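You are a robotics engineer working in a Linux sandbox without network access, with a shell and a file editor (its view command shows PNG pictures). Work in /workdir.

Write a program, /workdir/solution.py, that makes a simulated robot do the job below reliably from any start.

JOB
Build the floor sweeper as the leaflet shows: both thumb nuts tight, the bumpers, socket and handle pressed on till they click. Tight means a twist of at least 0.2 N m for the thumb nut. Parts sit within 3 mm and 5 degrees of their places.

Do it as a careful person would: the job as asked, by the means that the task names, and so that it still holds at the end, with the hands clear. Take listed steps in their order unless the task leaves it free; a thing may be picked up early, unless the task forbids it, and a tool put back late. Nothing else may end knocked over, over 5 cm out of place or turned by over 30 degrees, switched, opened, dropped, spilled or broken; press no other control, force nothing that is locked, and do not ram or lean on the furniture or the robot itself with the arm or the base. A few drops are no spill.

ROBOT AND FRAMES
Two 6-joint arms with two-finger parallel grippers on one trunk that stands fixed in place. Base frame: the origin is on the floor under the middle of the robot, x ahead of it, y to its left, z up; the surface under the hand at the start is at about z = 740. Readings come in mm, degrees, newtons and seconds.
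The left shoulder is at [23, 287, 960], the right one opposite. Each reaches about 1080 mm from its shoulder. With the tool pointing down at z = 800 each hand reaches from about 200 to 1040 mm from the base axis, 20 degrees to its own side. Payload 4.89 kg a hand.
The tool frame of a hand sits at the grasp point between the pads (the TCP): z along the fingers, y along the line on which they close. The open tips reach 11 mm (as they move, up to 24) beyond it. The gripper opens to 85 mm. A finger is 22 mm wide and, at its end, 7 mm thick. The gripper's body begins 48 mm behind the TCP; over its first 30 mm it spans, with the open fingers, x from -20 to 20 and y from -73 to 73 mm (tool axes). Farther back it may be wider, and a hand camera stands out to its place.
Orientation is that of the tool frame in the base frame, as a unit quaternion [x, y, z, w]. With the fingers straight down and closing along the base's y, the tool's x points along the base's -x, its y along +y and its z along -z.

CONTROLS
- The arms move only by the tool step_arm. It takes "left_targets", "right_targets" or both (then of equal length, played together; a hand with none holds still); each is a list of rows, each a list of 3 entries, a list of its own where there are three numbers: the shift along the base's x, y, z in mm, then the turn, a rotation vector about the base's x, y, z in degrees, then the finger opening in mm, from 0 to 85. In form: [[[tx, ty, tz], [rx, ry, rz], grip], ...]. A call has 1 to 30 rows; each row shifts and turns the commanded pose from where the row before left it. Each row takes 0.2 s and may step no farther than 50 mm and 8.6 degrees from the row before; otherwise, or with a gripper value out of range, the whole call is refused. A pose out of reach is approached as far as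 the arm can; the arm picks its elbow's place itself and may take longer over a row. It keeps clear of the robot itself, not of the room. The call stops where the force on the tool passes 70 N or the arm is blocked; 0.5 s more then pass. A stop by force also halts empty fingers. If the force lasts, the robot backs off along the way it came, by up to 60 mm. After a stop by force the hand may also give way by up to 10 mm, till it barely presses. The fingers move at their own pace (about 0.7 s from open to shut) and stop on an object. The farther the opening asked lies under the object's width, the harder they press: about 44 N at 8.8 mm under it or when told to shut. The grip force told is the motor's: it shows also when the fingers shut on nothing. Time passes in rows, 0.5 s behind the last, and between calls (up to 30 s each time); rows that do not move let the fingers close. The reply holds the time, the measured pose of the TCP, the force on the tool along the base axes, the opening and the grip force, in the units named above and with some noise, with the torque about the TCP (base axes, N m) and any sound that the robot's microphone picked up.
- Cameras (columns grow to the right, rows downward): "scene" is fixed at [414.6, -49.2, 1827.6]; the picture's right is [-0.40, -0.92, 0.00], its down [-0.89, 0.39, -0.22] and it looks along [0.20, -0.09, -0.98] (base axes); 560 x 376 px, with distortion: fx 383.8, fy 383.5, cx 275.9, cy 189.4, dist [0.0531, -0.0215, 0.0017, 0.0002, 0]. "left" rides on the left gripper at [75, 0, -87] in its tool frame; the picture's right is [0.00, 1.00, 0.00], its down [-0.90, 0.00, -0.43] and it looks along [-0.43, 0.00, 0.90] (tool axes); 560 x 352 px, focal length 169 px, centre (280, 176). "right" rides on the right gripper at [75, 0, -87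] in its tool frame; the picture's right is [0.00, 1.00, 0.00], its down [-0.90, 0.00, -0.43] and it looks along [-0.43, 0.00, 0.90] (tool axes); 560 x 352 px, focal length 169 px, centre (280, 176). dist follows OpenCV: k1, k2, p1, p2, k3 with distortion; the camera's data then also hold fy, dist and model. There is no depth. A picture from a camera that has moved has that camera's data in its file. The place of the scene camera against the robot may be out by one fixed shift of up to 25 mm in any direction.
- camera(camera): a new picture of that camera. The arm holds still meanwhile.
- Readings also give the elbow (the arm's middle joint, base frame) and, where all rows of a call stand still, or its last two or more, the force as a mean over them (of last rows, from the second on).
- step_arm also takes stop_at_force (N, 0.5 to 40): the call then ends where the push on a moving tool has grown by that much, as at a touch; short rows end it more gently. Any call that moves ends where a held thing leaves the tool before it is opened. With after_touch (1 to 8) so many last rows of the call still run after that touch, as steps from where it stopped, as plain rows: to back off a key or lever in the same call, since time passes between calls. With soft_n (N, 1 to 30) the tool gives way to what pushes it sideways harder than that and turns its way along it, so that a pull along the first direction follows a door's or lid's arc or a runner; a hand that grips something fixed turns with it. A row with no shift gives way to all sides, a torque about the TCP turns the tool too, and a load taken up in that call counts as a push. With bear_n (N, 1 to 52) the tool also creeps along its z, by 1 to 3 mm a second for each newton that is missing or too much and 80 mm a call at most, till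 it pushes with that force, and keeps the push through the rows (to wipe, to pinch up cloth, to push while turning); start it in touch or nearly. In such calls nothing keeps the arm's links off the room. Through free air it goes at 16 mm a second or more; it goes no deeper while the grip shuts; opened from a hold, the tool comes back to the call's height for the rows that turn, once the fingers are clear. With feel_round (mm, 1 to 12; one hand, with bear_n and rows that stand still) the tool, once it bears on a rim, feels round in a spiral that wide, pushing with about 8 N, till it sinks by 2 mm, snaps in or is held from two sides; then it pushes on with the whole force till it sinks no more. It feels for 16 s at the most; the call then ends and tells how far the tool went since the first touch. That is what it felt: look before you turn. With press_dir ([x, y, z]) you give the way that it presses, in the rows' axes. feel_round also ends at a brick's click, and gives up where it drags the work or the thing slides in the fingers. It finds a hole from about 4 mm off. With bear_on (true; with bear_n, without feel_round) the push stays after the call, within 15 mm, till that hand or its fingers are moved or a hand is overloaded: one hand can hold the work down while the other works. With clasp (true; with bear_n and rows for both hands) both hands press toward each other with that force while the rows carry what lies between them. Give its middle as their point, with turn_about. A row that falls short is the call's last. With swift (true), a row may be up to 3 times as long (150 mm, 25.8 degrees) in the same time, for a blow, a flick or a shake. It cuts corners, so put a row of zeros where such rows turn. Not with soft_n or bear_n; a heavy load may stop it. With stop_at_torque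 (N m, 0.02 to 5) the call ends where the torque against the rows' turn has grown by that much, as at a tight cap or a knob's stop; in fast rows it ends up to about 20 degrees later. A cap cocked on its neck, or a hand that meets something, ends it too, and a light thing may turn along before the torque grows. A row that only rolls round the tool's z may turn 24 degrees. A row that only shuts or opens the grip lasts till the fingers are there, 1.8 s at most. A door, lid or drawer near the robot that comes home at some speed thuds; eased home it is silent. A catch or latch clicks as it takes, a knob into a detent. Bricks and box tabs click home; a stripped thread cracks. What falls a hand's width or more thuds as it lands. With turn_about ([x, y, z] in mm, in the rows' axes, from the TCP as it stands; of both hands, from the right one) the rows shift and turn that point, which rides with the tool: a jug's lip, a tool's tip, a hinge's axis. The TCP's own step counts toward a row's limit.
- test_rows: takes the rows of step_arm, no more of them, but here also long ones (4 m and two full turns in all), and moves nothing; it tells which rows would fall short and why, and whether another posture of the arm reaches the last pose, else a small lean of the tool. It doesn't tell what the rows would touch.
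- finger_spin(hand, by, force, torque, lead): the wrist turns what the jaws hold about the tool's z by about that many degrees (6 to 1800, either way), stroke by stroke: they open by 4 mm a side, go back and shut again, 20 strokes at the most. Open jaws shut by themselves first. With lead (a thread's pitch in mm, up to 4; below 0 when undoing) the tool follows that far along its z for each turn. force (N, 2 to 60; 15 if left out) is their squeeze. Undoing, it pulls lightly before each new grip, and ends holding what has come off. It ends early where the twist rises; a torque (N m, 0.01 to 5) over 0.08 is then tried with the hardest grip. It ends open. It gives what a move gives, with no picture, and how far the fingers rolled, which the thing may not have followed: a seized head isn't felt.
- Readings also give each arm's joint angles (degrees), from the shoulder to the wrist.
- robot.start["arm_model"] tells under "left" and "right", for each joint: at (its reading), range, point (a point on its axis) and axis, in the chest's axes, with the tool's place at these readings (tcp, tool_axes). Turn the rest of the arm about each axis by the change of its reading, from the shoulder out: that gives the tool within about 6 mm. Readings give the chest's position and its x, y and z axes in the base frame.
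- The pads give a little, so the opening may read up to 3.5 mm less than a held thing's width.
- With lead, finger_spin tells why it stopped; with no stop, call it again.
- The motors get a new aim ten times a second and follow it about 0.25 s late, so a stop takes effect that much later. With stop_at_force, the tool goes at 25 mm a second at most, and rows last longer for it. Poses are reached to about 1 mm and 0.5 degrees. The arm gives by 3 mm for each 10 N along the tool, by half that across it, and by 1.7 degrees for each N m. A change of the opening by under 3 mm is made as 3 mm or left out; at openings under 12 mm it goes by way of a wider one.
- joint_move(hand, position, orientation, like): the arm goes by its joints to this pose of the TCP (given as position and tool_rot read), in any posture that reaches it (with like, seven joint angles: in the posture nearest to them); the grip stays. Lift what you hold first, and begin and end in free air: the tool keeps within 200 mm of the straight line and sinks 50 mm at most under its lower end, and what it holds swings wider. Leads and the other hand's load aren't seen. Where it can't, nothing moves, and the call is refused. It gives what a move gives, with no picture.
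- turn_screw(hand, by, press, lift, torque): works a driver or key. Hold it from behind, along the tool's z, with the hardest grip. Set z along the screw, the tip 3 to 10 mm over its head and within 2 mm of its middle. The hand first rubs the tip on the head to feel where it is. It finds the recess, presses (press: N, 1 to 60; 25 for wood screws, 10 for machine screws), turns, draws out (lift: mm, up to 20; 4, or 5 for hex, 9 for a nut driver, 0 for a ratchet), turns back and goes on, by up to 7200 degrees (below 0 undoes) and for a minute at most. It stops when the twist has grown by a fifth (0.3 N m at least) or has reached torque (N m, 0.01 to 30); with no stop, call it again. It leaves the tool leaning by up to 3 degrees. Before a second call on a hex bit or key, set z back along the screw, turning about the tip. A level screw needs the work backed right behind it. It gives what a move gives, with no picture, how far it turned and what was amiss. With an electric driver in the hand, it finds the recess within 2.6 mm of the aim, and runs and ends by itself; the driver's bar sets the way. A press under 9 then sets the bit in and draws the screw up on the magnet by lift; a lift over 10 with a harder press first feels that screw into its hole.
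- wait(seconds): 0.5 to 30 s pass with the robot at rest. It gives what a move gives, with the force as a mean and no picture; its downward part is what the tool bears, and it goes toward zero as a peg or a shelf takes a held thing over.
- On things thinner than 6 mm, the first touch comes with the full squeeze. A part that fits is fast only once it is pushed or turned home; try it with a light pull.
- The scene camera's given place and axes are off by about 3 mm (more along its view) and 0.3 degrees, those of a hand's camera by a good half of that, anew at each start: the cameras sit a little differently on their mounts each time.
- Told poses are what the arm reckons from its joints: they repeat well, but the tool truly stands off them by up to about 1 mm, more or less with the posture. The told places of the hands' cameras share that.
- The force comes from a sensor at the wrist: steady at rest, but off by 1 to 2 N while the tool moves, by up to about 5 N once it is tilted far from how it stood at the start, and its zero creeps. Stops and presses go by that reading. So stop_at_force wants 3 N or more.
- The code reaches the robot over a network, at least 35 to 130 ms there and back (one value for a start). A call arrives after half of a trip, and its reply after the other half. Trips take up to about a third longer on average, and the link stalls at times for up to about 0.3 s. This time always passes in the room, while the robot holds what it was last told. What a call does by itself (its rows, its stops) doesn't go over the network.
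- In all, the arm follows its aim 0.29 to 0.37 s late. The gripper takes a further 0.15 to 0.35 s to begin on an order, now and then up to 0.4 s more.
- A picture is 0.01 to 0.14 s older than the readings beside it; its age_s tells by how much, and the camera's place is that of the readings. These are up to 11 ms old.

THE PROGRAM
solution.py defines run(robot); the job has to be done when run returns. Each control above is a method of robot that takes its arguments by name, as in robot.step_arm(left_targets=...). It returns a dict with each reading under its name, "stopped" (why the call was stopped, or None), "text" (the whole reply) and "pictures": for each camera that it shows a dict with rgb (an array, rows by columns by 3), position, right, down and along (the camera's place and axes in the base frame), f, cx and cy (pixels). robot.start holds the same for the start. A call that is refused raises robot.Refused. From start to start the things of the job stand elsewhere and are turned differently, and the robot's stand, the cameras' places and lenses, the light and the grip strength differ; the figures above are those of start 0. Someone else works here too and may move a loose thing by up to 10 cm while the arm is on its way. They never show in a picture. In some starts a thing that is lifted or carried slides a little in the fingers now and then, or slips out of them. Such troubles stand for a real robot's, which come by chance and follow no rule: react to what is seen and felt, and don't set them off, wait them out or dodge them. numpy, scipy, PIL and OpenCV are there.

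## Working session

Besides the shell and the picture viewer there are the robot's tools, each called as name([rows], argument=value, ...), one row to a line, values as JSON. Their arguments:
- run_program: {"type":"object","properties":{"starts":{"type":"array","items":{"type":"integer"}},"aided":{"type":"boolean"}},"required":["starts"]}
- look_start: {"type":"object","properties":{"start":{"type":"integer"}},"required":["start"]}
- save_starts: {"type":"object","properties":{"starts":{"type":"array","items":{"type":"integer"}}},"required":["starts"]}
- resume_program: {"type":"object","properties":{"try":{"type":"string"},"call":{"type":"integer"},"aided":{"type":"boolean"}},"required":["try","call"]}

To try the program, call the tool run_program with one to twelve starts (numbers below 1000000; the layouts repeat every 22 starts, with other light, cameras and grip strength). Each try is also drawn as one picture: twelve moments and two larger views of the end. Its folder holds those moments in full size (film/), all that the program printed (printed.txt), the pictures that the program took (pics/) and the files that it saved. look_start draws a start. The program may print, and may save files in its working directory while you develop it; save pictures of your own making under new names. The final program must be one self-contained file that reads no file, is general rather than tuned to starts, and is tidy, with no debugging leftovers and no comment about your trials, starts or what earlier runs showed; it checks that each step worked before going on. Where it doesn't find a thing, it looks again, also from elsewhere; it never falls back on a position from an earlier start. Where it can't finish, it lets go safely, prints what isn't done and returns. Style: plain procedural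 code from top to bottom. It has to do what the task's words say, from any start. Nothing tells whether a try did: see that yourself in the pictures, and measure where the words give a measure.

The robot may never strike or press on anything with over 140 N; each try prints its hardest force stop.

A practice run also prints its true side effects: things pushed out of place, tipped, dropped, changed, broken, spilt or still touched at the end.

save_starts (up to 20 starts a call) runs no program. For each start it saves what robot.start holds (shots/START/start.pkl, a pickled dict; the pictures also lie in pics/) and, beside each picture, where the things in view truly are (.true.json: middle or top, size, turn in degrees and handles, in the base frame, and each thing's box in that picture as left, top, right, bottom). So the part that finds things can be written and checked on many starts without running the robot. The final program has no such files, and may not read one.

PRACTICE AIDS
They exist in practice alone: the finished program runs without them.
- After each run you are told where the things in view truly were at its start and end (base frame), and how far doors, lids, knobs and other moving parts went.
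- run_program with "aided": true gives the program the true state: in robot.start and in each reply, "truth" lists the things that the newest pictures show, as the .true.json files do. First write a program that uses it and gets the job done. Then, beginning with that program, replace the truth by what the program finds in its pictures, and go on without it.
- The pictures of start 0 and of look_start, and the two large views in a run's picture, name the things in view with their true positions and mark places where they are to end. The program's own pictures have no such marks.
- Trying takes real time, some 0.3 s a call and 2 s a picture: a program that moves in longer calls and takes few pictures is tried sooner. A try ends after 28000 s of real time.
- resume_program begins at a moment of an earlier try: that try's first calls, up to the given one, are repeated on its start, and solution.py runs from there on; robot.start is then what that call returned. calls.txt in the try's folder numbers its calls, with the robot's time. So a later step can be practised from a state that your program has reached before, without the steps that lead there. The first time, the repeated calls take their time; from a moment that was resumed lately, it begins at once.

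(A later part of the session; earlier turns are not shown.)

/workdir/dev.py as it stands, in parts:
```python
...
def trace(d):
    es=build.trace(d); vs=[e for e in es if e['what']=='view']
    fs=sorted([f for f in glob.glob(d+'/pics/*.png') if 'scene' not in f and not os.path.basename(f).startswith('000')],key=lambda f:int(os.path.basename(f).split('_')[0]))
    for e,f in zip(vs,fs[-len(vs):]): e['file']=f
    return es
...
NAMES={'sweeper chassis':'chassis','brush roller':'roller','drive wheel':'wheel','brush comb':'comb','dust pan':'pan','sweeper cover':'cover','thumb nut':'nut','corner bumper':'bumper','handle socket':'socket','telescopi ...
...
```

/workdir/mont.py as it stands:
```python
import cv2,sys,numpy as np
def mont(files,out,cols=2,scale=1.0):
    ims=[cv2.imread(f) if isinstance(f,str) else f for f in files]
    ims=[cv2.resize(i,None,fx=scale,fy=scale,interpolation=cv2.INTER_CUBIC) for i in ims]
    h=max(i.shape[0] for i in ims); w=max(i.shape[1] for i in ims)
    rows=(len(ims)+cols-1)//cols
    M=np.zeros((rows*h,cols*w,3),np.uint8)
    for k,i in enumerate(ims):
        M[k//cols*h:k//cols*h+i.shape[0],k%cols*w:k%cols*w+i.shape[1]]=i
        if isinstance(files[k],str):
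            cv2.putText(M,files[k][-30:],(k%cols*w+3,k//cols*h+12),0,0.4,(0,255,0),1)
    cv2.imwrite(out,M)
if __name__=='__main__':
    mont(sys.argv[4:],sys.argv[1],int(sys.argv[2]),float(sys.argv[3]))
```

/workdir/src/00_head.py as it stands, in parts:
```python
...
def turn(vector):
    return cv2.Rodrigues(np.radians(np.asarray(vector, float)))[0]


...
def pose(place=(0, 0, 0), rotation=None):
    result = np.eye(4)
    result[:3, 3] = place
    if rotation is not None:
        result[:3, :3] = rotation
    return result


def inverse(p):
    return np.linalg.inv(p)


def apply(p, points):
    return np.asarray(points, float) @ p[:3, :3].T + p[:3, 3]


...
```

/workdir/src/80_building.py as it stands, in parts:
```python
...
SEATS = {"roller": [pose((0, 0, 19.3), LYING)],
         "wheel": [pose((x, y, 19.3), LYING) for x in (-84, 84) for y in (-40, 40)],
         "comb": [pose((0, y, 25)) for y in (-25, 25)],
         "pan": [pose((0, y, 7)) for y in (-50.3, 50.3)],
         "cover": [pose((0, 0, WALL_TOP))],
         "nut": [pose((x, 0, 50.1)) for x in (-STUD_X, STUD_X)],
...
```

```bash
cd /workdir && ./lg 023_start129 196 216 all | cut -c1-330; cat src/60_planning.py
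```

```text
[196 500s] . step right 30 52.00 p (785.90 -300.00 1015.60) F (0.80 0.20 -0.50) T (-0.03 0.12 -0.01) gap 52.50 0.10 
[197 503s] . step right 13 52.00 p (782.50 -300.40 817.50) F (0.50 0.70 -0.60) T (-0.09 0.08 0.00) gap 52.50 0.10 
[198 503s] . view right
[198 503s] take wheel [-0.27 -0.13 -0.02 0.06 0.11 -0. ] 0.93
[199 505s] . step right 2 52.00 p (780.30 -299.80 804.80) F (0.40 -0.10 -0.80) T (0.01 0.08 -0.02) gap 52.50 0.00 
[200 507s] . step right 7 52.00 {'stop_at_force': 6} p (775.30 -297.50 773.40) F (0.50 0.40 -0.80) T (-0.07 0.10 0.00) gap 52.50 0.10 
[201 508s] . step right 2 52.00 p (773.10 -298.20 772.50) F (0.30 0.80 -0.60) T (-0.12 0.07 0.00) gap 52.50 0.10 
[202 509s] . step right 2 52.00 p (773.10 -297.70 773.70) F (0.00 0.70 -0.60) T (-0.11 0.02 -0.01) gap 52.50 0.00 
[203 510s] . step right 2 52.00 p (774.20 -297.90 772.60) F (0.60 0.60 -0.80) T (-0.08 0.11 0.00) gap 52.50 0.10 
[204 512s] . step right 3 0.00 p (774.20 -297.90 772.80) F (0.60 0.60 -0.40) T (-0.07 0.11 0.00) gap 37.70 38.20 
[205 513s] . step right 3 0.00 p (773.30 -297.30 802.90) F (0.00 0.40 -1.10) T (-0.06 0.04 -0.02) gap 37.70 37.70 
[206 513s] . view right
[206 513s] hold wheel [-0.04 0.29 -0.03 0.32 -0.4 0.32] 0.80 0.90 0 True
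[206 513s] placing right inf None
[206 513s] handover 31 [492.03 -27.21 858.55] [-0.42 0.89 -0.19] [ 0.07 -0.87 -0.48]
[207 524s] . step right 30 0.00 p (663.50 -284.40 972.60) F (0.40 0.10 -0.70) T (0.00 0.06 0.00) gap 37.70 37.00 
[208 531s] . step right 30 0.00 p (517.00 18.40 883.90) F (0.60 -2.40 0.90) T (0.05 -0.01 -0.13) gap 37.70 37.70 
[209 534s] . step right 13 0.00 p (491.80 -26.70 858.40) F (0.80 -3.10 1.60) T (-0.04 -0.05 -0.15) gap 0.00 26.60 heard: thud | stopped in row 13 (right hand): the held thing left the tool; 
[209 534s] TROUBLE wheel the wheel is no longer in the fingers
[210 541s] . step right 30 85.00 p (491.70 -51.50 797.40) F (0.60 0.30 -1.00) T (-0.04 0.12 -0.01) gap 84.70 0.00 heard: thud
[211 542s] . step right 1 85.00 p (491.80 -51.70 797.40) F (0.60 0.50 -1.00) T (-0.07 0.12 0.01) gap 84.70 0.10 
[212 542s] . view right
[213 548s] . step right 25 85.00 p (491.40 -44.10 825.40) F (0.60 0.00 -1.60) T (-0.02 0.09 -0.02) gap 84.70 0.20 
[214 548s] . view right
[214 548s] refind wheel [470.5 -27.75 762.48] [ 0.38 -0.91 0.16] (0.00 0.00) moved 23.36
[214 548s] found wheel [591.13 -16.92 780.13] [ 0.01 -0.97 0.26] 0.21
[215 551s] . step right 5 85.00 p (513.20 -38.60 838.10) F (0.40 0.60 -0.90) T (-0.10 0.01 -0.01) gap 84.70 0.10 
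[216 551s] . view right
# ---------------------------------------------------------------- choosing grasps

# A pinch: a point of the part, the line on which the fingers close, the way they point, how far that may
# swing about the line, the width between the pads, and how far the tips may reach past the point.
ALL_ROUND = range(0, 181, 15)
PINCHES = {
    "roller": [((0, 0, 0), Y, X, (0, -20, 20, -40, 40), 36.4, (8, 5))],
    "wheel": [((13, 0, 0), Z, -X, (0,), 12.6, (5,)), ((0, 0, 0), Y, Z, ALL_ROUND, 38, (7, 4))],
    "comb": [((0, 0, 8), Y, -Z, (0, -15, 15), 3.1, (4, 0.5))]
            + [((x, 0, 0), Z, Y, (0, 180), 26, (0.7,)) for x in (-42, 42)],
    "pan": [((0, 0, 27), Y, -Z, (0, -15, 15, -30, 30), 6, (8, 4))]
           + [((x, y, 10), Z, -Y * np.sign(y), (0,), 20, (6,)) for x in (-42, 42) for y in (-13, 13)]
           + [((0, 0, 8), Y, Z, (0,), 34.4, (5,))],
    "cover": [((0, 0, 27), turn(Z * yaw) @ X, -Z, (0,), 31.4, (8,)) for yaw in range(0, 180, 30)],
    "nut": [((0, 0, 2), Y, -Z, ALL_ROUND, 26.8, (5, 2.5))],
    "bumper": [((0, 0, 0), Y, Z, ALL_ROUND, 27.2, (3.5, 1))],
    "socket": [((0, 0, 12), Y, -Z, ALL_ROUND, 24.2, (7, 4)), ((0, 0, 0), Z, X, (0,), 46, (7, 3))],
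    "handle": [((0, 0, 190), Y, -Z, (0, 20), 22.4, (14,)), ((0, 0, 145), Y, -Z, (60,), 22.4, (5,))],
}
# A fit: how far above its seat a part first meets anything, from what height it may fall home,
# and how far the tool may lean.
FITS = {"roller": (10, 5, 45), "wheel": (14, 3, 40), "comb": (15, 10, 30), "pan": (20, 8, 40), "cover": (31, 2, 30),
        "nut": (14.5, 0, 9), "bumper": (11, 4, 35), "socket": (18, 8, 62), "handle": (24, 0, 65)}
REVERSIBLE = ("roller", "wheel", "bumper")
FASTENED = ("nut", "bumper", "socket", "handle")
STAND_OFF = 45.0


@functools.cache
def grasps_of(kind):
    """All the ways to hold a part: a cost, a width, and tool poses in its frame that are alike by its roundness."""
    spins = np.array([pose(rotation=turn(Z * spin)) for spin in (range(0, 360, 10) if kind in ROUND else [0])])
    grasps = []
    for point, closing, pointing, swings, width, depths in PINCHES[kind]:
        for swing, depth, side in itertools.product(swings, depths, (1, -1)):
            along = turn(closing * swing) @ pointing
            axes = np.column_stack([np.cross(side * closing, along), side * closing, along])
            tool = pose(point + along * (depth - tip_of(width)), axes)
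            grasps.append(((depths[0] - depth) / 4 + abs(swing) / 10 * (kind not in ROUND), width, spins @ tool))
    return grasps


def squared(kind, grasp, width):
    """What becomes of a skewed grasp once the pads have turned the part square to them."""
    closing, pads = grasp[:3, 1], pose(Z * (tip_of(width) - 5))
    on_faces = kind in ("comb", "pan") or abs(closing[2]) > 0.7
    righting = turn_onto(closing, closing * (np.abs(closing) > 0.7 if on_faces else X + Y))
    return pose((grasp @ pads)[:3, 3], righting @ grasp[:3, :3]) @ inverse(pads)


def pose_cost(hand, tools):
    """How awkward tool poses are; infinite out of reach."""
    spare = posture(hand, tools)[0]
    cost = 3 * (1 + tools[:, 2, 2]) + 0.5 * (roll_of(hand, tools) / ROLL_LIMIT) ** 4 + 5 / np.maximum(spare, 1)
    return np.where(spare > 0, cost, np.inf)


def room_cost(room):
    return np.where(room > 0.4, np.maximum(0, 2 / (np.abs(room) + 0.5) - 0.2), np.inf)


def plan_placing(hand, thing, hold, width, seat):
    """The best way to put a part on its seat: a cost, the part's pose there, and the height for letting go."""
    kind = thing["kind"]
    entry, fall, lean = FITS[kind]
    turns = itertools.product((0, 180) if kind in REVERSIBLE else [0], range(0, 360, 10 if kind in ROUND else 180))
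    places = np.array([seat @ pose(rotation=turn(X * flip) @ turn(Z * spin)) for flip, spin in turns])
    tools = places @ inverse(hold)
    costs = np.where(-tools[:, 2, 2] > np.cos(np.radians(lean)), pose_cost(hand, tools), np.inf)
    best, rises = (np.inf, None, None), np.arange(fall + 1.0)
    for k in np.argsort(costs):
        if costs[k] + 0.05 >= best[0]:
            break
        way = np.array([shifted(tools[k], Z * rise) for rise in (*rises, entry + 40)])
        room = clearance(hand, way, width + 5, [thing], fine=True, alone=True)
        total = costs[k] + rises / 5 + room_cost(np.minimum(room[:-1], room[-1]))
        if total.min() < best[0]:
            best = (total.min(), places[k], rises[total.argmin()])
    return best


def meeting_pose(giver, taker_tool, spot):
    """A pose of the giving hand in which both tools slope down alike; the taker's tool is given in its frame."""
    across = unit(Z - taker_tool[:3, 2])
    down = unit(Z + taker_tool[:3, 2] - 0.01 * (X - across * across[0]))
    side = -ARMS[giver]["side"] * Y
    return pose(spot, np.column_stack([side, -Z, np.cross(Z, side)]) @ np.array([across, down, np.cross(across, down)]))


def plan_handover(kind, hold, width, onward_costs):
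    """The best grasp with which the other hand can take a part over: a cost, a width and a pose in the part's frame."""
    best = (np.inf, None, None)
    for (cost, span, grasps), onward in sorted(zip(grasps_of(kind), onward_costs), key=lambda pair: pair[0][0] + pair[1]):
        if cost + onward + 0.5 < best[0]:
            tools = hold @ grasps
            costs = np.where(tools[:, 2, 2] > -0.8, cost + onward + np.abs(tools[:, 2, 2] + 0.5), np.inf)
            costs += room_cost(room_between_hands(tools, span + 4, width + 4) - 1)
            if costs.min() < best[0]:
                best = (costs.min(), span, grasps[costs.argmin()])
    return best


def placing_costs(hand, thing, seat):
    return [plan_placing(hand, thing, inverse(grasps[0]), width, seat)[0] for _, width, grasps in grasps_of(thing["kind"])]


def spot_merits(margin, *but):
    """How well each cell of the map suits a part: by the room round it, up to a margin, and by how handy it lies."""
    taken = footprints(bodies(*but, *(arm["held"] for arm in ARMS.values())), 0) | (ROOM["height"] > 0)
    room = ndimage.distance_transform_edt(ROOM["station"] & ROOM["top"] & ~taken) * CELL
    merit = np.minimum(room, margin) - np.linalg.norm(map_points(0)[..., :2] - [560, 0], axis=2) / 8
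    return np.where(ROOM["station"] & ROOM["top"], merit, -np.inf)


def plan_pick(thing, seat, slack):
    """The best hand, grasp, width and opening for a part, counting what it takes to get it to its seat.

    Slack is how far the fingers may brush other things. Gives None where the fingers can't get at the part.
    """
    kind, ways, best = thing["kind"], [], (np.inf, None)
    direct = {hand: placing_costs(hand, thing, seat) for hand in HANDS}
    for hand in HANDS:
        for (cost, width, grasps), onward in zip(grasps_of(kind), direct[hand]):
            grasps = grasps[(thing["pose"] @ grasps)[:, 2, 2] < -0.3]
            if len(grasps):
                if onward == np.inf:
                    onward = min(10, 2.5 + plan_handover(kind, inverse(grasps[0]), width, direct[other(hand)])[0])
                ways.append((cost + onward + 0.3 * (hand != nearest_hand(middle_of(thing))), hand, grasps, width))
    for skew in [0] + [1, 1.5, 2] * 3:
        options = []
        for cost, hand, grasps, width in ways:
            spread = skew * 2.5 * (FLAT_PINCH if width < 15 else ROUND_PINCH) * [1, 0, 0.3, 1, 0.4, 1]
            grasps = jostled(grasps, grasps @ pose(Z * (tip_of(width) - 5)), spread)
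            costs = cost + skew + pose_cost(hand, thing["pose"] @ grasps)
            costs += RANDOM.uniform(0, thing["tries"] - 1, len(grasps))
            options += [(total, hand, grasp, width) for total, grasp in zip(costs, grasps)]
        for cost, hand, grasp, width in sorted(options, key=lambda option: option[0]):
            if cost + 0.05 >= best[0]:
                break
            tool = thing["pose"] @ grasp
            rise = np.array([tool, shifted(tool, Z * 25)])
            shut = slack + clearance(hand, rise, width, [thing], fine=True, alone=True).min()
            way = np.array([backed(tool, back) for back in (0, 10, 25, STAND_OFF)])
            for play, extra in ((14, 0), (7, 0.6)):
                if cost + extra + room_cost(shut) < best[0]:
                    room = min(shut, slack + clearance(hand, way, width + play, [thing], fine=True, alone=True).min())
                    room = min(room, room_between(hand, way, width + play, parked(other(hand)), 85).min())
                    if cost + extra + room_cost(room) < best[0]:
                        best = (cost + extra + room_cost(room), (hand, grasp, width, width + play))
                        log("   pick option", hand, cost, best[0], skew, slack, width, play, room, tool[:3, 2])
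    return best[1]


def free_shifts(thing):
    """The straight shifts over the bench that would bring a part to where it is easier to get at; the best first."""
    middle, points = middle_of(thing), apply(thing["pose"], thing["shape"]["hull"][::4])
    points[:, 2] = np.maximum(points[:, 2], points[:, 2].min() + 3)
    need, merits = np.clip(room_around(points, [thing]).min(), -3, 0) - 0.5, spot_merits(50, thing)
    tools, shifts = random_tools(400, 22) @ pose(-Z * 20), []
    for yaw, far in [(0, 0), *itertools.product(range(0, 360, 10), (20, 35, 60, 90, 120))]:
        steps = turn(Z * yaw) @ X * np.arange(0, far + 1, 5)[:, None]
        end = middle + steps[-1]
        if not far or room_around(points + steps[:, None], [thing]).min() > need:
            access = np.mean(arm_room(nearest_hand(end), pose(end) @ tools) > 5)
            shifts.append((merits[tuple(map_cells(end))] + 150 * np.sqrt(access) - far / 6, steps[-1]))
    return [shift for merit, shift in sorted(shifts, key=lambda entry: -entry[0]) if merit > shifts[0][0]]


def plan_drag(thing):
    """A hand, a tool pose with the shut tips behind a part's middle, and a shift toward more room; or None."""
    middle = middle_of(thing)
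    for shift, hand in itertools.product(free_shifts(thing), (nearest_hand(middle), other(nearest_hand(middle)))):
        tools = random_tools(15000, 30)
        corners = carried(tools, np.array([[x, y, tip_of(0)] for x in (-11, 11) for y in (-7.5, 7.5)]))
        leading = np.exp(corners @ (unit(shift) - Z) / 5)[..., None]
        leading /= leading.sum(axis=1, keepdims=True)
        spot = middle - unit(shift) * 0.6 * np.median(thing["shape"]["half"])
        aside = RANDOM.uniform(-6, 6, len(tools))
        tools[:, :3, 3] = spot + np.outer(aside, unit(np.cross(Z, shift))) - np.sum(corners * leading, axis=1)
        tools[:, 2, 3] = spot[2] - corners[..., 2].min(axis=1)
        tools = tools[np.argsort(pose_cost(hand, tools) + 2 * leading.max(axis=(1, 2)) + np.abs(aside) / 10)]
        way = np.array([pose(by) for by in (0 * Z, shift, 35 * Z, shift + 35 * Z, shift / 3, shift / 1.5)])
        for move in way:
            tools = tools[arm_room(hand, move @ tools, [thing]) > 2][:3000]
            tools = tools[room_around(carried(move @ tools, fingers_model(0)["corners"]), [thing], 10).min(axis=1) > 2]
        for tool in tools[:300]:
            if clearance(hand, way @ tool, 0, [thing], fine=True, alone=True).min() > 2:
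                log("drag", hand, len(tools), shift, tool[:3, 2], tool[:3, 0])
                return hand, tool, shift
    return None
```

```bash
cd /workdir && grep -h -B3 "no longer in the fingers" runs/0{1[5-9],2}*/log.txt | grep -v "view" | cut -c1-260 | grep -B1 TROUBLE | head -90; cat src/15_parts.py
```

```text
[98 271s]    . step right 30 0.00  p (475.70 -239.80 837.00) F (2.00 0.40 1.50) T (-0.11 0.21 0.19) gap 0.00 30.80 stopped in row 17 (right hand): the held thing left the tool; the commanded pose is now the measured one
[98 271s] TROUBLE wheel the wheel is no longer in the fingers
--
[164 436s]    . step right 23 0.00  p (439.10 -120.10 843.30) F (4.00 0.00 1.80) T (-0.14 0.29 0.55) gap 1.20 1.70 heard: thud | stopped in row 22 (right hand): the held thing left the tool; the commanded pose is now the measured one
[164 436s] TROUBLE wheel the wheel is no longer in the fingers
--
[101 292s]    . step right 29 0.00  p (659.00 100.70 834.60) F (0.10 0.20 3.00) T (-0.36 0.01 0.01) gap 0.00 30.30 stopped in row 27 (right hand): the held thing left the tool; the commanded pose is now the measured one
[101 292s] TROUBLE wheel the wheel is no longer in the fingers
--
[64 199s]    . step right 28 0.00  p (510.50 -84.70 882.60) F (-0.20 -0.10 0.40) T (0.04 -0.06 0.00) gap 0.00 27.70 heard: thud | stopped in row 13 (right hand): the held thing left the tool; the commanded pose is now the measured one
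[64 199s] TROUBLE roller the roller is no longer in the fingers
--
[99 289s]    . step left 24 24.60  p (505.00 16.20 901.50) F (2.40 -3.20 3.70) T (0.62 0.19 -0.24) gap 24.40 0.00 heard: thud | stopped in row 20 (right hand): the held thing left the tool; the commanded pose is now the measured one
[99 289s] TROUBLE wheel the wheel is no longer in the fingers
--
[510 1504s]    . step right 30 0.00  p (675.70 -308.20 878.10) F (0.90 0.00 0.00) T (0.01 0.14 -0.02) gap 0.00 25.00 heard: thud | stopped in row 7 (right hand): the held thing left the tool; the commanded pose is now the measured one
[510 1504s] TROUBLE bumper the bumper is no longer in the fingers
--
[277 671s]    . step right 30 0.00  p (689.40 -339.70 909.70) F (0.20 -0.10 0.70) T (0.04 0.01 0.01) gap 0.00 35.10 stopped in row 9 (right hand): the held thing left the tool; the commanded pose is now the measured one
[277 671s] TROUBLE comb the comb is no longer in the fingers
--
[339 796s]    . step left 19 0.00  p (647.10 154.30 893.50) F (-0.50 0.10 -0.20) T (-0.03 -0.06 0.01) gap 0.00 35.40 heard: thud | stopped in row 7 (left hand): the held thing left the tool; the commanded pose is now the measured one
[339 796s] TROUBLE pan the pan is no longer in the fingers
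--
[161 436s]    . step right 18 0.00  p (570.30 -146.60 836.20) F (0.20 0.20 -0.40) T (0.03 0.02 0.01) gap 0.00 29.30 stopped in row 7 (right hand): the held thing left the tool; the commanded pose is now the measured one
[161 436s] TROUBLE wheel the wheel is no longer in the fingers
--
[70 227s]    . step right 24 0.00  p (461.80 -278.80 886.70) F (-0.20 0.50 -0.40) T (-0.08 -0.07 -0.01) gap 0.00 38.80 heard: thud | stopped in row 7 (right hand): the held thing left the tool; the commanded pose is now the measured one
[70 227s] TROUBLE roller the roller is no longer in the fingers
--
[115 318s]    . step right 30 0.00  p (464.90 -201.30 837.30) F (-3.30 0.80 -0.30) T (0.00 -0.41 -0.33) gap 0.00 6.90 stopped in row 22 (right hand): the held thing left the tool; the commanded pose is now the measured one
[115 318s] TROUBLE wheel the wheel is no longer in the fingers
--
[354 872s]    . step right 16 0.00  p (642.90 -295.10 887.40) F (-1.00 0.20 -0.70) T (-0.03 -0.11 -0.01) gap 0.00 40.80 stopped in row 4 (right hand): the held thing left the tool; the commanded pose is now the measured one
[354 872s] TROUBLE comb the comb is no longer in the fingers
--
[547 1399s]    . step right 23 0.00  p (688.60 -403.40 878.40) F (-0.60 -0.40 -1.60) T (0.08 -0.07 -0.02) gap 0.00 26.30 heard: thud | stopped in row 7 (right hand): the held thing left the tool; the commanded pose is now the measured one
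[547 1399s] TROUBLE nut the nut is no longer in the fingers
--
[240 634s] TROUBLE wheel a move was stopped: stopped in row 6 (right hand): the held thing left the tool; the commanded pose is now the measured one
--
[241 639s]    . step right 16 0.00  p (665.00 114.60 803.60) F (-0.60 -0.70 -1.20) T (0.15 -0.03 0.01) gap 0.00 30.20 
[241 639s] TROUBLE wheel the wheel is no longer in the fingers
--
[100 294s]    . step right 30 0.00  p (671.80 -312.90 839.50) F (0.00 -0.70 0.10) T (0.10 0.00 -0.02) gap 0.00 38.50 stopped in row 10 (right hand): the held thing left the tool; the commanded pose is now the measured one
[100 294s] TROUBLE wheel the wheel is no longer in the fingers
--
[117 332s]    . step left 24 0.00  p (481.30 -14.90 890.50) F (1.00 2.50 -0.20) T (-0.29 0.10 -0.24) gap 0.00 41.10 heard: thud | stopped in row 8 (left hand): the held thing left the tool; the commanded pose is now the measured one
[117 332s] TROUBLE wheel the wheel is no longer in the fingers
--
[417 1031s]    . step left 22 0.00  p (820.60 230.00 891.60) F (-0.20 0.10 0.10) T (-0.03 -0.06 -0.05) gap 0.00 40.90 stopped in row 5 (left hand): the held thing left the tool; the commanded pose is now the measured one
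[417 1031s] TROUBLE pan the pan is no longer in the fingers
--
[66 214s]    . step right 16 0.00  p (546.50 52.50 846.10) F (0.50 -1.50 -0.30) T (0.23 0.06 -0.01) gap 0.00 26.70 stopped in row 11 (right hand): the held thing left the tool; the commanded pose is now the measured one
[66 214s] TROUBLE roller the roller is no longer in the fingers
--
[309 741s]    . step right 3 0.00  p (741.20 -201.10 819.40) F (-0.40 -0.10 -1.20) T (0.03 -0.06 -0.02) gap 0.00 32.40 stopped in row 3 (right hand): the held thing left the tool; the commanded pose is now the measured one
[309 741s] TROUBLE comb the comb is no longer in the fingers
--
[418 944s]    . step left 18 0.00  p (611.00 295.30 852.50) F (-0.30 -0.50 -0.40) T (0.05 -0.02 -0.02) gap 0.00 35.10 stopped in row 4 (left hand): the held thing left the tool; the commanded pose is now the measured one
[418 944s] TROUBLE cover the cover is no longer in the fingers
--
[465 1025s]    . step left 3 0.00  p (829.40 12.40 806.10) F (-0.40 0.10 -0.60) T (-0.02 -0.03 -0.01) gap 0.00 30.90 stopped in row 3 (left hand): the held thing left the tool; the commanded pose is now the measured one
[465 1025s] TROUBLE nut the nut is no longer in the fingers
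--
[579 1578s]    . step right 30 0.00  p (681.30 -79.70 846.80) F (-0.80 0.80 0.00) T (-0.13 -0.10 -0.06) gap 0.00 34.80 stopped in row 20 (right hand): the held thing left the tool; the commanded pose is now the measured one
[579 1578s] TROUBLE socket the socket is no longer in the fingers
--
[95 293s]    . step right 30 0.00  p (542.40 -187.10 871.80) F (0.50 -0.40 0.90) T (-0.01 0.10 0.05) gap 0.00 32.60 stopped in row 18 (right hand): the held thing left the tool; the commanded pose is now the measured one
[95 293s] TROUBLE wheel the wheel is no longer in the fingers
--
[106 305s]    . step right 2 0.00  p (521.00 -58.50 812.20) F (-0.50 0.10 -0.40) T (-0.02 -0.10 0.02) gap 0.00 37.90 stopped in row 2 (right hand): the held thing left the tool; the commanded pose is now the measured one
[106 305s] TROUBLE wheel the wheel is no longer in the fingers
--
[412 976s] TROUBLE cover a move was stopped: stopped in row 3 (left hand): the held thing left the tool; the commanded pose is now the measured one
--
[413 978s]    . step left 5 0.00  p (559.40 219.90 817.10) F (-0.50 0.10 0.60) T (-0.01 -0.07 0.00) gap 0.00 38.00 
[413 978s] TROUBLE cover the cover is no longer in the fingers
--
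[619 1747s]    . step right 3 0.00  p (800.10 -403.20 992.70) F (-0.10 1.30 -0.50) T (-0.19 -0.01 -0.03) gap 0.00 36.40 
[619 1747s] TROUBLE handle the handle is no longer in the fingers
--
[662 1908s]    . step right 3 0.00  p (531.20 108.40 1074.80) F (1.00 0.10 -1.30) T (-0.02 0.17 0.01) gap 0.00 33.60 
[662 1908s] TROUBLE handle the handle is no longer in the fingers
--
[69 228s]    . step right 20 0.00  p (617.60 -52.30 823.90) F (0.80 0.80 0.30) T (-0.11 0.11 0.01) gap 0.00 32.60 heard: thud | stopped in row 20 (right hand): the held thing left the tool; the commanded pose is now the measured one
[69 228s] TROUBLE roller the roller is no longer in the fingers
--
[419 974s]    . step left 23 0.00  p (507.10 213.80 853.20) F (-0.50 0.50 -0.50) T (-0.07 -0.10 -0.01) gap 2.40 2.50 stopped in row 5 (left hand): the held thing left the tool; the commanded pose is now the measured one
[419 974s] TROUBLE cover the cover is no longer in the fingers
# ---------------------------------------------------------------- the parts

STUD_X, STUD_TOP, WALL_TOP = 85.6, 57.0, 26.6
PIN_X, PIN_Y, PIN_TOP, EAR_TOP = 116.0, -64.0, 21.0, 9.0
COVER_TOP, BOSS_TOP = 16.0, 35.0
BOARD_TOP = 8.0


def chassis_solids():
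    """The chassis: x along the roller, the ears toward -y, z from the bench."""
    solids, wall = [], (5, WALL_TOP)
    for s in (-1, 1):
        inner, outer = (s * 65.9, s * 74.1), (s * 93.7, s * 99)
        solids += [box((-99, 99), (s * 71, s * 75), wall, GREY),
                   box((-66, 66), (s * 27.3, s * 71), (5, 7), GREY),
                   box((-66, 66), (s * 27.3, s * 29.5), (5, 12.8), GREY),
                   box((s * 74.1, s * 93.7), (-17, 17), wall, GREY),
                   box((s * 99, s * 124), (-74.8, -53.5), (5, EAR_TOP), GREY),
                   box(outer, (-71, 71), (5, 17), GREY),
                   box(outer, (-36.2, 36.2), wall, GREY),
                   box(inner, (-22.3, 22.3), (5, 16.5), GREY),
                   lathe([(2.9, WALL_TOP), (2.9, STUD_TOP - 1), (2.1, STUD_TOP)], STEEL, (s * STUD_X, 0), 10),
                   lathe([(2.5, EAR_TOP), (2.5, PIN_TOP)], STEEL, (s * PIN_X, PIN_Y), 10)]
        for t in (-1, 1):
            solids += [box(outer, (t * 43.8, t * 71), wall, GREY),
                       box(inner, (t * 43.8, t * 71), wall, GREY),
                       box(inner, (t * 27.8, t * 36.2), wall, GREY),
                       box(inner, (t * 27.8, t * 71), (5, 17), GREY),
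                       box(inner, (t * 4.1, t * 22.3), wall, GREY)]
    return solids


def pan_solids():
    solids = [box((-61.5, 61.5), (-16, 16), (0, 2), BLUE), box((-15.7, 15.7), (-3, 3), (2, 32), BLUE)]
    levels = ((61.5, 16.0, 0), (63.7, 18.2, 20))
    for s in (-1, 1):
        solids.append((np.array([[t * x, s * (y - inset), z] for x, y, z in levels
                                 for t in (-1, 1) for inset in (0, 2.2)]), BLUE))
        solids.append((np.array([[s * (x - inset), t * y, z] for x, y, z in levels
                                 for t in (-1, 1) for inset in (0, 2.2)]), BLUE))
    return solids


def rack_solids():
    """The board that holds the combs and the handle: x from the first comb toward the second."""
    solids = [box((-84, 201), (-90, 90), (0, 8), BENCH), lathe([(10.5, 8), (10.5, 30)], BENCH, (166, -66), 12)]
    forks = [(-60, y) for y in (-70, 70)] + [(x, y) for x in (107, 167) for y in (-17, 6, 44, 67)]
    solids += [box((x + s * 2, x + s * 5), (y - 10, y + 10), (8, 18), BENCH)
               for x in (0, 47) for y in (-47, 47) for s in (-1, 1)]
    return solids + [box((x - 7, x + 7), (y - 2.5, y + 2.5), (8, 33), BENCH) for x, y in forks]


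SHAPES = {
    "chassis": model(chassis_solids(), 3.0),
    "roller": model([lathe([(18.3, -59), (18.3, 59)], BRISTLE), lathe([(18.2, -63), (18.2, 63)], HIDDEN)]
                    + [lathe([(2.6, s * 63), (2.6, s * 73)], GREY, sides=10) for s in (-1, 1)], 2.5, 2),
    "wheel": model([lathe([(17, -6.2), (19, -4.3), (19, 4.3), (17, 6.2)], DARK),
                    lathe([(13.4, -6.3), (13.4, 6.3)], WHITE), lathe([(6.5, -8.4), (6.5, 8.4)], WHITE, sides=12),
                    lathe([(2.75, -14.7), (2.75, 14.7)], STEEL, sides=10)]),
    "comb": model([box((-71.3, 71.3), (-1.5, 1.5), (-3, 13), YELLOW), box((-62, 62), (-1.5, 1.5), (-13, -3), HIDDEN)]
                  + [box((s * 62, s * 71.3), (-1.5, 1.5), (-13, -3), YELLOW) for s in (-1, 1)], 3.0, 5),
    "pan": model(pan_solids()),
    "cover": model([box((-98.6, 98.6), (-74.6, 74.6), (0, COVER_TOP), RED),
                    lathe([(15.7, 1), (15.7, BOSS_TOP)], RED), lathe([(9.6, 1), (9.6, BOSS_TOP + 0.1)], STEEL)]
                   + [lathe([(4, 1), (4, COVER_TOP + 0.1)], STEEL, (s * STUD_X, 0), 12) for s in (-1, 1)], 2.5),
    "nut": model([lathe([(13.4, -3.5), (13.4, 7.5)], RUBBER), lathe([(8, -7.5), (8, 0)], RUBBER),
                  lathe([(2.9, -7.6), (2.9, 7.6)], STEEL, sides=12)]),
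    "bumper": model([lathe([(13.6, -7), (13.6, 7)], WHITE), lathe([(3.1, -7.1), (3.1, 7.1)], STEEL, sides=12)]),
    "socket": model([lathe([(12.1, -5), (12.1, 23)], GREEN), lathe([(6.9, -23), (7.9, -21.5), (7.9, 0)], GREEN),
                     lathe([(8, 0), (8, 23.1)], STEEL)]),
    "handle": model([lathe([(11.2, 132), (11.2, 204.3), (7.4, 210.4)], RUBBER), lathe([(8, 30), (8, 140)], STEEL),
                     lathe([(7, 0), (8, 1.5), (8, 30)], HIDDEN)]),
    "rack": model(rack_solids(), 4.0),
    "leaflet": model([(np.array([[x + back, y, z] for x, z in ((0, 0), (127, 285)) for back in (0, 3)
                                 for y in (-210, 210)]), WHITE),
                      (np.array([[x, y, z] for x, z in ((3, 0), (190, 0), (115, 250)) for y in (-150, 150)]), HIDDEN),
                      box((3, 190), (-210, 210), (0, 1), HIDDEN)], 8.0),
    "strip": model([box((-125, 125), (-23.5, 23.5), (0, 8), BENCH), lathe([(11, 8), (11, 20)], BENCH, sides=12)]
                   + [lathe([(2.2, 8), (2.2, 17)], BENCH, (x, 0), 8) for x in (-104, -52, 52, 104)], 3.0),
}
ROUND = ("roller", "wheel", "nut", "bumper", "socket", "handle")
COUNTS = {"chassis": 1, "cover": 1, "pan": 2, "comb": 2, "handle": 1, "roller": 1, "socket": 1,
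          "wheel": 4, "nut": 2, "bumper": 2}


def tip_of(gap):
    """How far the finger tips reach beyond the TCP: the fingers swing on links."""
    return float(np.sqrt(57.5 ** 2 - (gap / 2 - 5.5) ** 2) - 33.2)


@functools.cache
def fingers_model(gap):
    """The pads, links and palm in the tool frame."""
    half, tip = gap / 2, tip_of(gap)
    solids = [box((-20, 20), (-36, 36), (-70, -52), HIDDEN), box((-34, 34), (-36, 36), (-90, -66), HIDDEN)]
    sections = ((11, [(half, tip), (half + 7.5, tip), (half, tip - 38), (half + 7.5, tip - 38)]),
                (8, [(half + 5, tip - 6), (half + 11, tip - 8), (half + 14, tip - 40), (half + 5, tip - 40)]),
                (19.5, [(half + 1, tip - 46), (half + 6, tip - 41), (half + 13, tip - 43), (half + 15, tip - 49),
                        (21, -66), (6, -66)]),
                (14, [(half + 8, tip - 43), (half + 29, tip - 47), (half + 33, tip - 55), (half / 2 + 50, -68),
                      (21, -68)]))
    for s, (wide, corners) in itertools.product((-1, 1), sections):
        solids.append((np.array([[x, s * y, z] for x in (-wide, wide) for y, z in corners]), HIDDEN))
    return model(solids)
```

```bash
cd /workdir && cat > t25.py <<'E'
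"""t25.py runs: true offsets of the parts from the chassis, last time seen"""
from dev import *
for d in [d for p in sys.argv[1:] for d in sorted(glob.glob('runs/'+p))]:
    es=[e for e in build.trace(d) if e['what']=='view' and e.get('truth')]
    last={}
    for e in es:
        ch=[t for t in e['truth'] if t['name']=='sweeper chassis']
        if not ch: continue
        ch=ch[0]
        if d.endswith('120') and not last: print(ch)
        yaw=ch.get('turn',ch.get('yaw'))
        C=inverse(pose([*ch['centre'][:2],740],turn(Z*yaw)))
        for t in e['truth']:
            k=NAMES.get(t['name'])
            if k and k!='chassis':
                p=apply(C,t['centre'])
                for i,s in enumerate(SEATS[k]):
                    if np.hypot(*(p[:2]-s[:2,3]))<6: last[k,i]=(p[:2]-s[:2,3],p[2],e['n'])
    print(d[-3:],' | '.join('%s %s'%(k[:3],' '.join('%.1f,%.1f,%.1f'%(*last[k,i][0],last[k,i][1]) for i in range(len(SEATS[k])) if (k,i) in last)) for k in ('roller','wheel','comb','pan','cover')))
E
python3 t25.py '023*'
```

```text
{'name': 'sweeper chassis', 'centre': [552.0, 87.0, 768.0], 'size': [248.0, 150.0, 57.0], 'yaw': -122.0, 'tilt': 0, 'foot_top_z': [740.0, 797.0]}
{'name': 'sweeper chassis', 'centre': [552.0, 87.0, 768.0], 'size': [248.0, 150.0, 57.0], 'yaw': -122.0, 'tilt': 0, 'foot_top_z': [740.0, 797.0]}
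{'name': 'sweeper chassis', 'centre': [552.0, 87.0, 768.0], 'size': [248.0, 150.0, 57.0], 'yaw': -122.0, 'tilt': 0, 'foot_top_z': [740.0, 797.0]}
{'name': 'sweeper chassis', 'centre': [552.0, 87.0, 768.0], 'size': [248.0, 150.0, 57.0], 'yaw': -122.0, 'tilt': 0, 'foot_top_z': [740.0, 797.0]}
{'name': 'sweeper chassis', 'centre': [552.0, 87.0, 768.0], 'size': [248.0, 150.0, 57.0], 'yaw': -122.0, 'tilt': 0, 'foot_top_z': [740.0, 797.0]}
{'name': 'sweeper chassis', 'centre': [552.0, 87.0, 768.0], 'size': [248.0, 150.0, 57.0], 'yaw': -122.0, 'tilt': 0, 'foot_top_z': [740.0, 797.0]}
{'name': 'sweeper chassis', 'centre': [552.0, 87.0, 768.0], 'size': [248.0, 150.0, 57.0], 'yaw': -122.0, 'tilt': 0, 'foot_top_z': [740.0, 797.0]}
{'name': 'sweeper chassis', 'centre': [552.0, 87.0, 768.0], 'size': [248.0, 150.0, 57.0], 'yaw': -122.0, 'tilt': 0, 'foot_top_z': [740.0, 797.0]}
{'name': 'sweeper chassis', 'centre': [552.0, 87.0, 768.0], 'size': [248.0, 150.0, 57.0], 'yaw': -122.0, 'tilt': 0, 'foot_top_z': [740.0, 797.0]}
{'name': 'sweeper chassis', 'centre': [552.0, 87.0, 768.0], 'size': [248.0, 150.0, 57.0], 'yaw': -122.0, 'tilt': 0, 'foot_top_z': [740.0, 797.0]}
{'name': 'sweeper chassis', 'centre': [552.0, 87.0, 768.0], 'size': [248.0, 150.0, 57.0], 'yaw': -122.0, 'tilt': 0, 'foot_top_z': [740.0, 797.0]}
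{'name': 'sweeper chassis', 'centre': [552.0, 87.0, 768.0], 'size': [248.0, 150.0, 57.0], 'yaw': -122.0, 'tilt': 0, 'foot_top_z': [740.0, 797.0]}
{'name': 'sweeper chassis', 'centre': [552.0, 87.0, 768.0], 'size': [248.0, 150.0, 57.0], 'yaw': -122.0, 'tilt': 0, 'foot_top_z': [740.0, 797.0]}
{'name': 'sweeper chassis', 'centre': [552.0, 87.0, 768.0], 'size': [248.0, 150.0, 57.0], 'yaw': -122.0, 'tilt': 0, 'foot_top_z': [740.0, 797.0]}
{'name': 'sweeper chassis', 'centre': [552.0, 87.0, 768.0], 'size': [248.0, 150.0, 57.0], 'yaw': -122.0, 'tilt': 0, 'foot_top_z': [740.0, 797.0]}
{'name': 'sweeper chassis', 'centre': [552.0, 87.0, 768.0], 'size': [248.0, 150.0, 57.0], 'yaw': -122.0, 'tilt': 0, 'foot_top_z': [740.0, 797.0]}
{'name': 'sweeper chassis', 'centre': [552.0, 87.0, 768.0], 'size': [248.0, 150.0, 57.0], 'yaw': -122.0, 'tilt': 0, 'foot_top_z': [740.0, 797.0]}
{'name': 'sweeper chassis', 'centre': [552.0, 87.0, 768.0], 'size': [248.0, 150.0, 57.0], 'yaw': -122.0, 'tilt': 0, 'foot_top_z': [740.0, 797.0]}
{'name': 'sweeper chassis', 'centre': [552.0, 87.0, 768.0], 'size': [248.0, 150.0, 57.0], 'yaw': -122.0, 'tilt': 0, 'foot_top_z': [740.0, 797.0]}
{'name': 'sweeper chassis', 'centre': [552.0, 87.0, 768.0], 'size': [248.0, 150.0, 57.0], 'yaw': -122.0, 'tilt': 0, 'foot_top_z': [740.0, 797.0]}
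{'name': 'sweeper chassis', 'centre': [552.0, 87.0, 768.0], 'size': [248.0, 150.0, 57.0], 'yaw': -122.0, 'tilt': 0, 'foot_top_z': [740.0, 797.0]}
{'name': 'sweeper chassis', 'centre': [552.0, 87.0, 768.0], 'size': [248.0, 150.0, 57.0], 'yaw': -122.0, 'tilt': 0, 'foot_top_z': [740.0, 797.0]}
{'name': 'sweeper chassis', 'centre': [552.0, 87.0, 768.0], 'size': [248.0, 150.0, 57.0], 'yaw': -122.0, 'tilt': 0, 'foot_top_z': [740.0, 797.0]}
{'name': 'sweeper chassis', 'centre': [552.0, 87.0, 768.0], 'size': [248.0, 150.0, 57.0], 'yaw': -122.0, 'tilt': 0, 'foot_top_z': [740.0, 797.0]}
{'name': 'sweeper chassis', 'centre': [552.0, 87.0, 768.0], 'size': [248.0, 150.0, 57.0], 'yaw': -122.0, 'tilt': 0, 'foot_top_z': [740.0, 797.0]}
{'name': 'sweeper chassis', 'centre': [552.0, 87.0, 768.0], 'size': [248.0, 150.0, 57.0], 'yaw': -122.0, 'tilt': 0, 'foot_top_z': [740.0, 797.0]}
{'name': 'sweeper chassis', 'centre': [552.0, 87.0, 768.0], 'size': [248.0, 150.0, 57.0], 'yaw': -122.0, 'tilt': 0, 'foot_top_z': [740.0, 797.0]}
{'name': 'sweeper chassis', 'centre': [552.0, 87.0, 768.0], 'size': [248.0, 150.0, 57.0], 'yaw': -122.0, 'tilt': 0, 'foot_top_z': [740.0, 797.0]}
120 rol 0.8,0.5,19.0 | whe -0.5,-0.6,19.0 -0.1,-0.4,19.0 1.0,1.0,19.0 -0.3,0.0,19.0 | com 0.5,0.3,25.0 0.3,0.2,25.0 | pan 1.1,0.9,23.0 0.3,-1.2,23.0 | cov -1.1,1.7,43.0
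121 rol 0.0,0.0,19.0 | whe -0.7,0.5,19.0 0.7,1.5,19.0 0.3,-0.5,19.0 0.7,0.5,19.0 | com 0.6,-0.0,25.0 0.4,-0.0,25.0 | pan 0.1,0.3,23.0 -0.1,-0.3,23.0 | cov -1.0,-1.0,43.0
122 rol 1.0,0.1,19.0 | whe 1.6,-0.8,19.0 0.1,-0.8,19.0 0.9,0.8,19.0 0.4,-0.0,19.0 | com 0.7,-0.0,25.0 0.3,0.1,25.0 | pan 2.5,0.4,23.0 0.5,-0.1,23.0 | cov 2.1,-0.9,43.0
123 rol -0.3,0.9,19.0 | whe -0.7,0.7,19.0 0.0,0.7,19.0 0.3,1.5,19.0 -1.0,0.9,19.0 | com 0.3,0.7,25.0 0.2,0.6,25.0 | pan 0.1,0.3,23.0 -0.8,1.6,23.0 | cov 1.3,-0.6,43.0
124 rol 0.0,0.0,19.0 | whe -0.9,0.8,19.0 -1.4,0.1,19.0 -0.5,1.1,19.0 0.1,1.2,19.0 | com 0.3,0.9,25.0 -0.3,0.1,25.0 | pan -0.4,1.2,23.0 -0.4,0.9,23.0 | cov -1.1,-0.9,43.0
125 rol 0.0,0.0,19.0 | whe -1.0,0.0,19.0 0.0,1.0,19.0 0.0,0.0,19.0 1.0,0.0,19.0 | com -0.0,0.0,25.0 1.0,1.0,25.0 | pan -0.0,0.3,23.0 2.0,1.7,23.0 | cov 1.0,2.0,43.0
126 rol -1.0,-0.0,19.0 | whe -0.3,-0.5,19.0 -0.7,-0.5,19.0 -0.3,1.5,19.0 -0.7,0.5,19.0 | com 0.4,0.0,25.0 -0.4,-0.0,25.0 | pan -0.1,-0.7,23.0 -0.9,-1.3,23.0 | cov -1.0,2.0,43.0
127 rol 0.0,0.0,19.0 | whe 0.0,0.0,19.0 0.0,0.0,19.0 -0.0,0.0,19.0 -0.0,1.0,19.0 | com -0.0,0.0,25.0 -1.0,0.0,25.0 | pan 1.0,0.3,23.0 1.0,-0.3,23.0 | cov -1.0,1.0,43.0
128 rol 0.0,0.0,19.0 | whe -0.6,0.6,19.0 -1.3,0.1,19.0 0.3,-0.0,19.0 -0.4,-0.5,19.0 | com -0.6,-0.1,25.0 -0.4,0.2,25.0 | pan -1.2,0.2,23.0 -0.6,1.0,23.0 | cov -0.9,1.1,43.0
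129 rol 0.0,0.0,19.0 | whe -1.0,0.0,19.0 -1.0,0.0,19.0 0.0,0.0,19.0 | com  | pan  | cov 
130 rol 0.7,-0.8,19.0 | whe -0.4,-1.6,19.0 -0.4,-0.8,19.0 0.4,0.8,19.0 0.3,0.2,19.0 | com 0.4,0.2,25.0 -0.4,-0.2,25.0 | pan 0.7,-0.8,23.0 -0.0,0.0,23.0 | cov 1.3,-1.5,43.0
131 rol 0.2,1.0,19.0 | whe 0.6,-0.5,19.0 -0.8,-0.2,19.0 -0.2,0.4,19.0 -0.6,0.5,19.0 | com 1.0,-0.5,25.0 0.9,0.2,25.0 | pan 0.2,0.7,23.0 0.8,-0.8,23.0 | cov 1.8,-1.3,43.0
```

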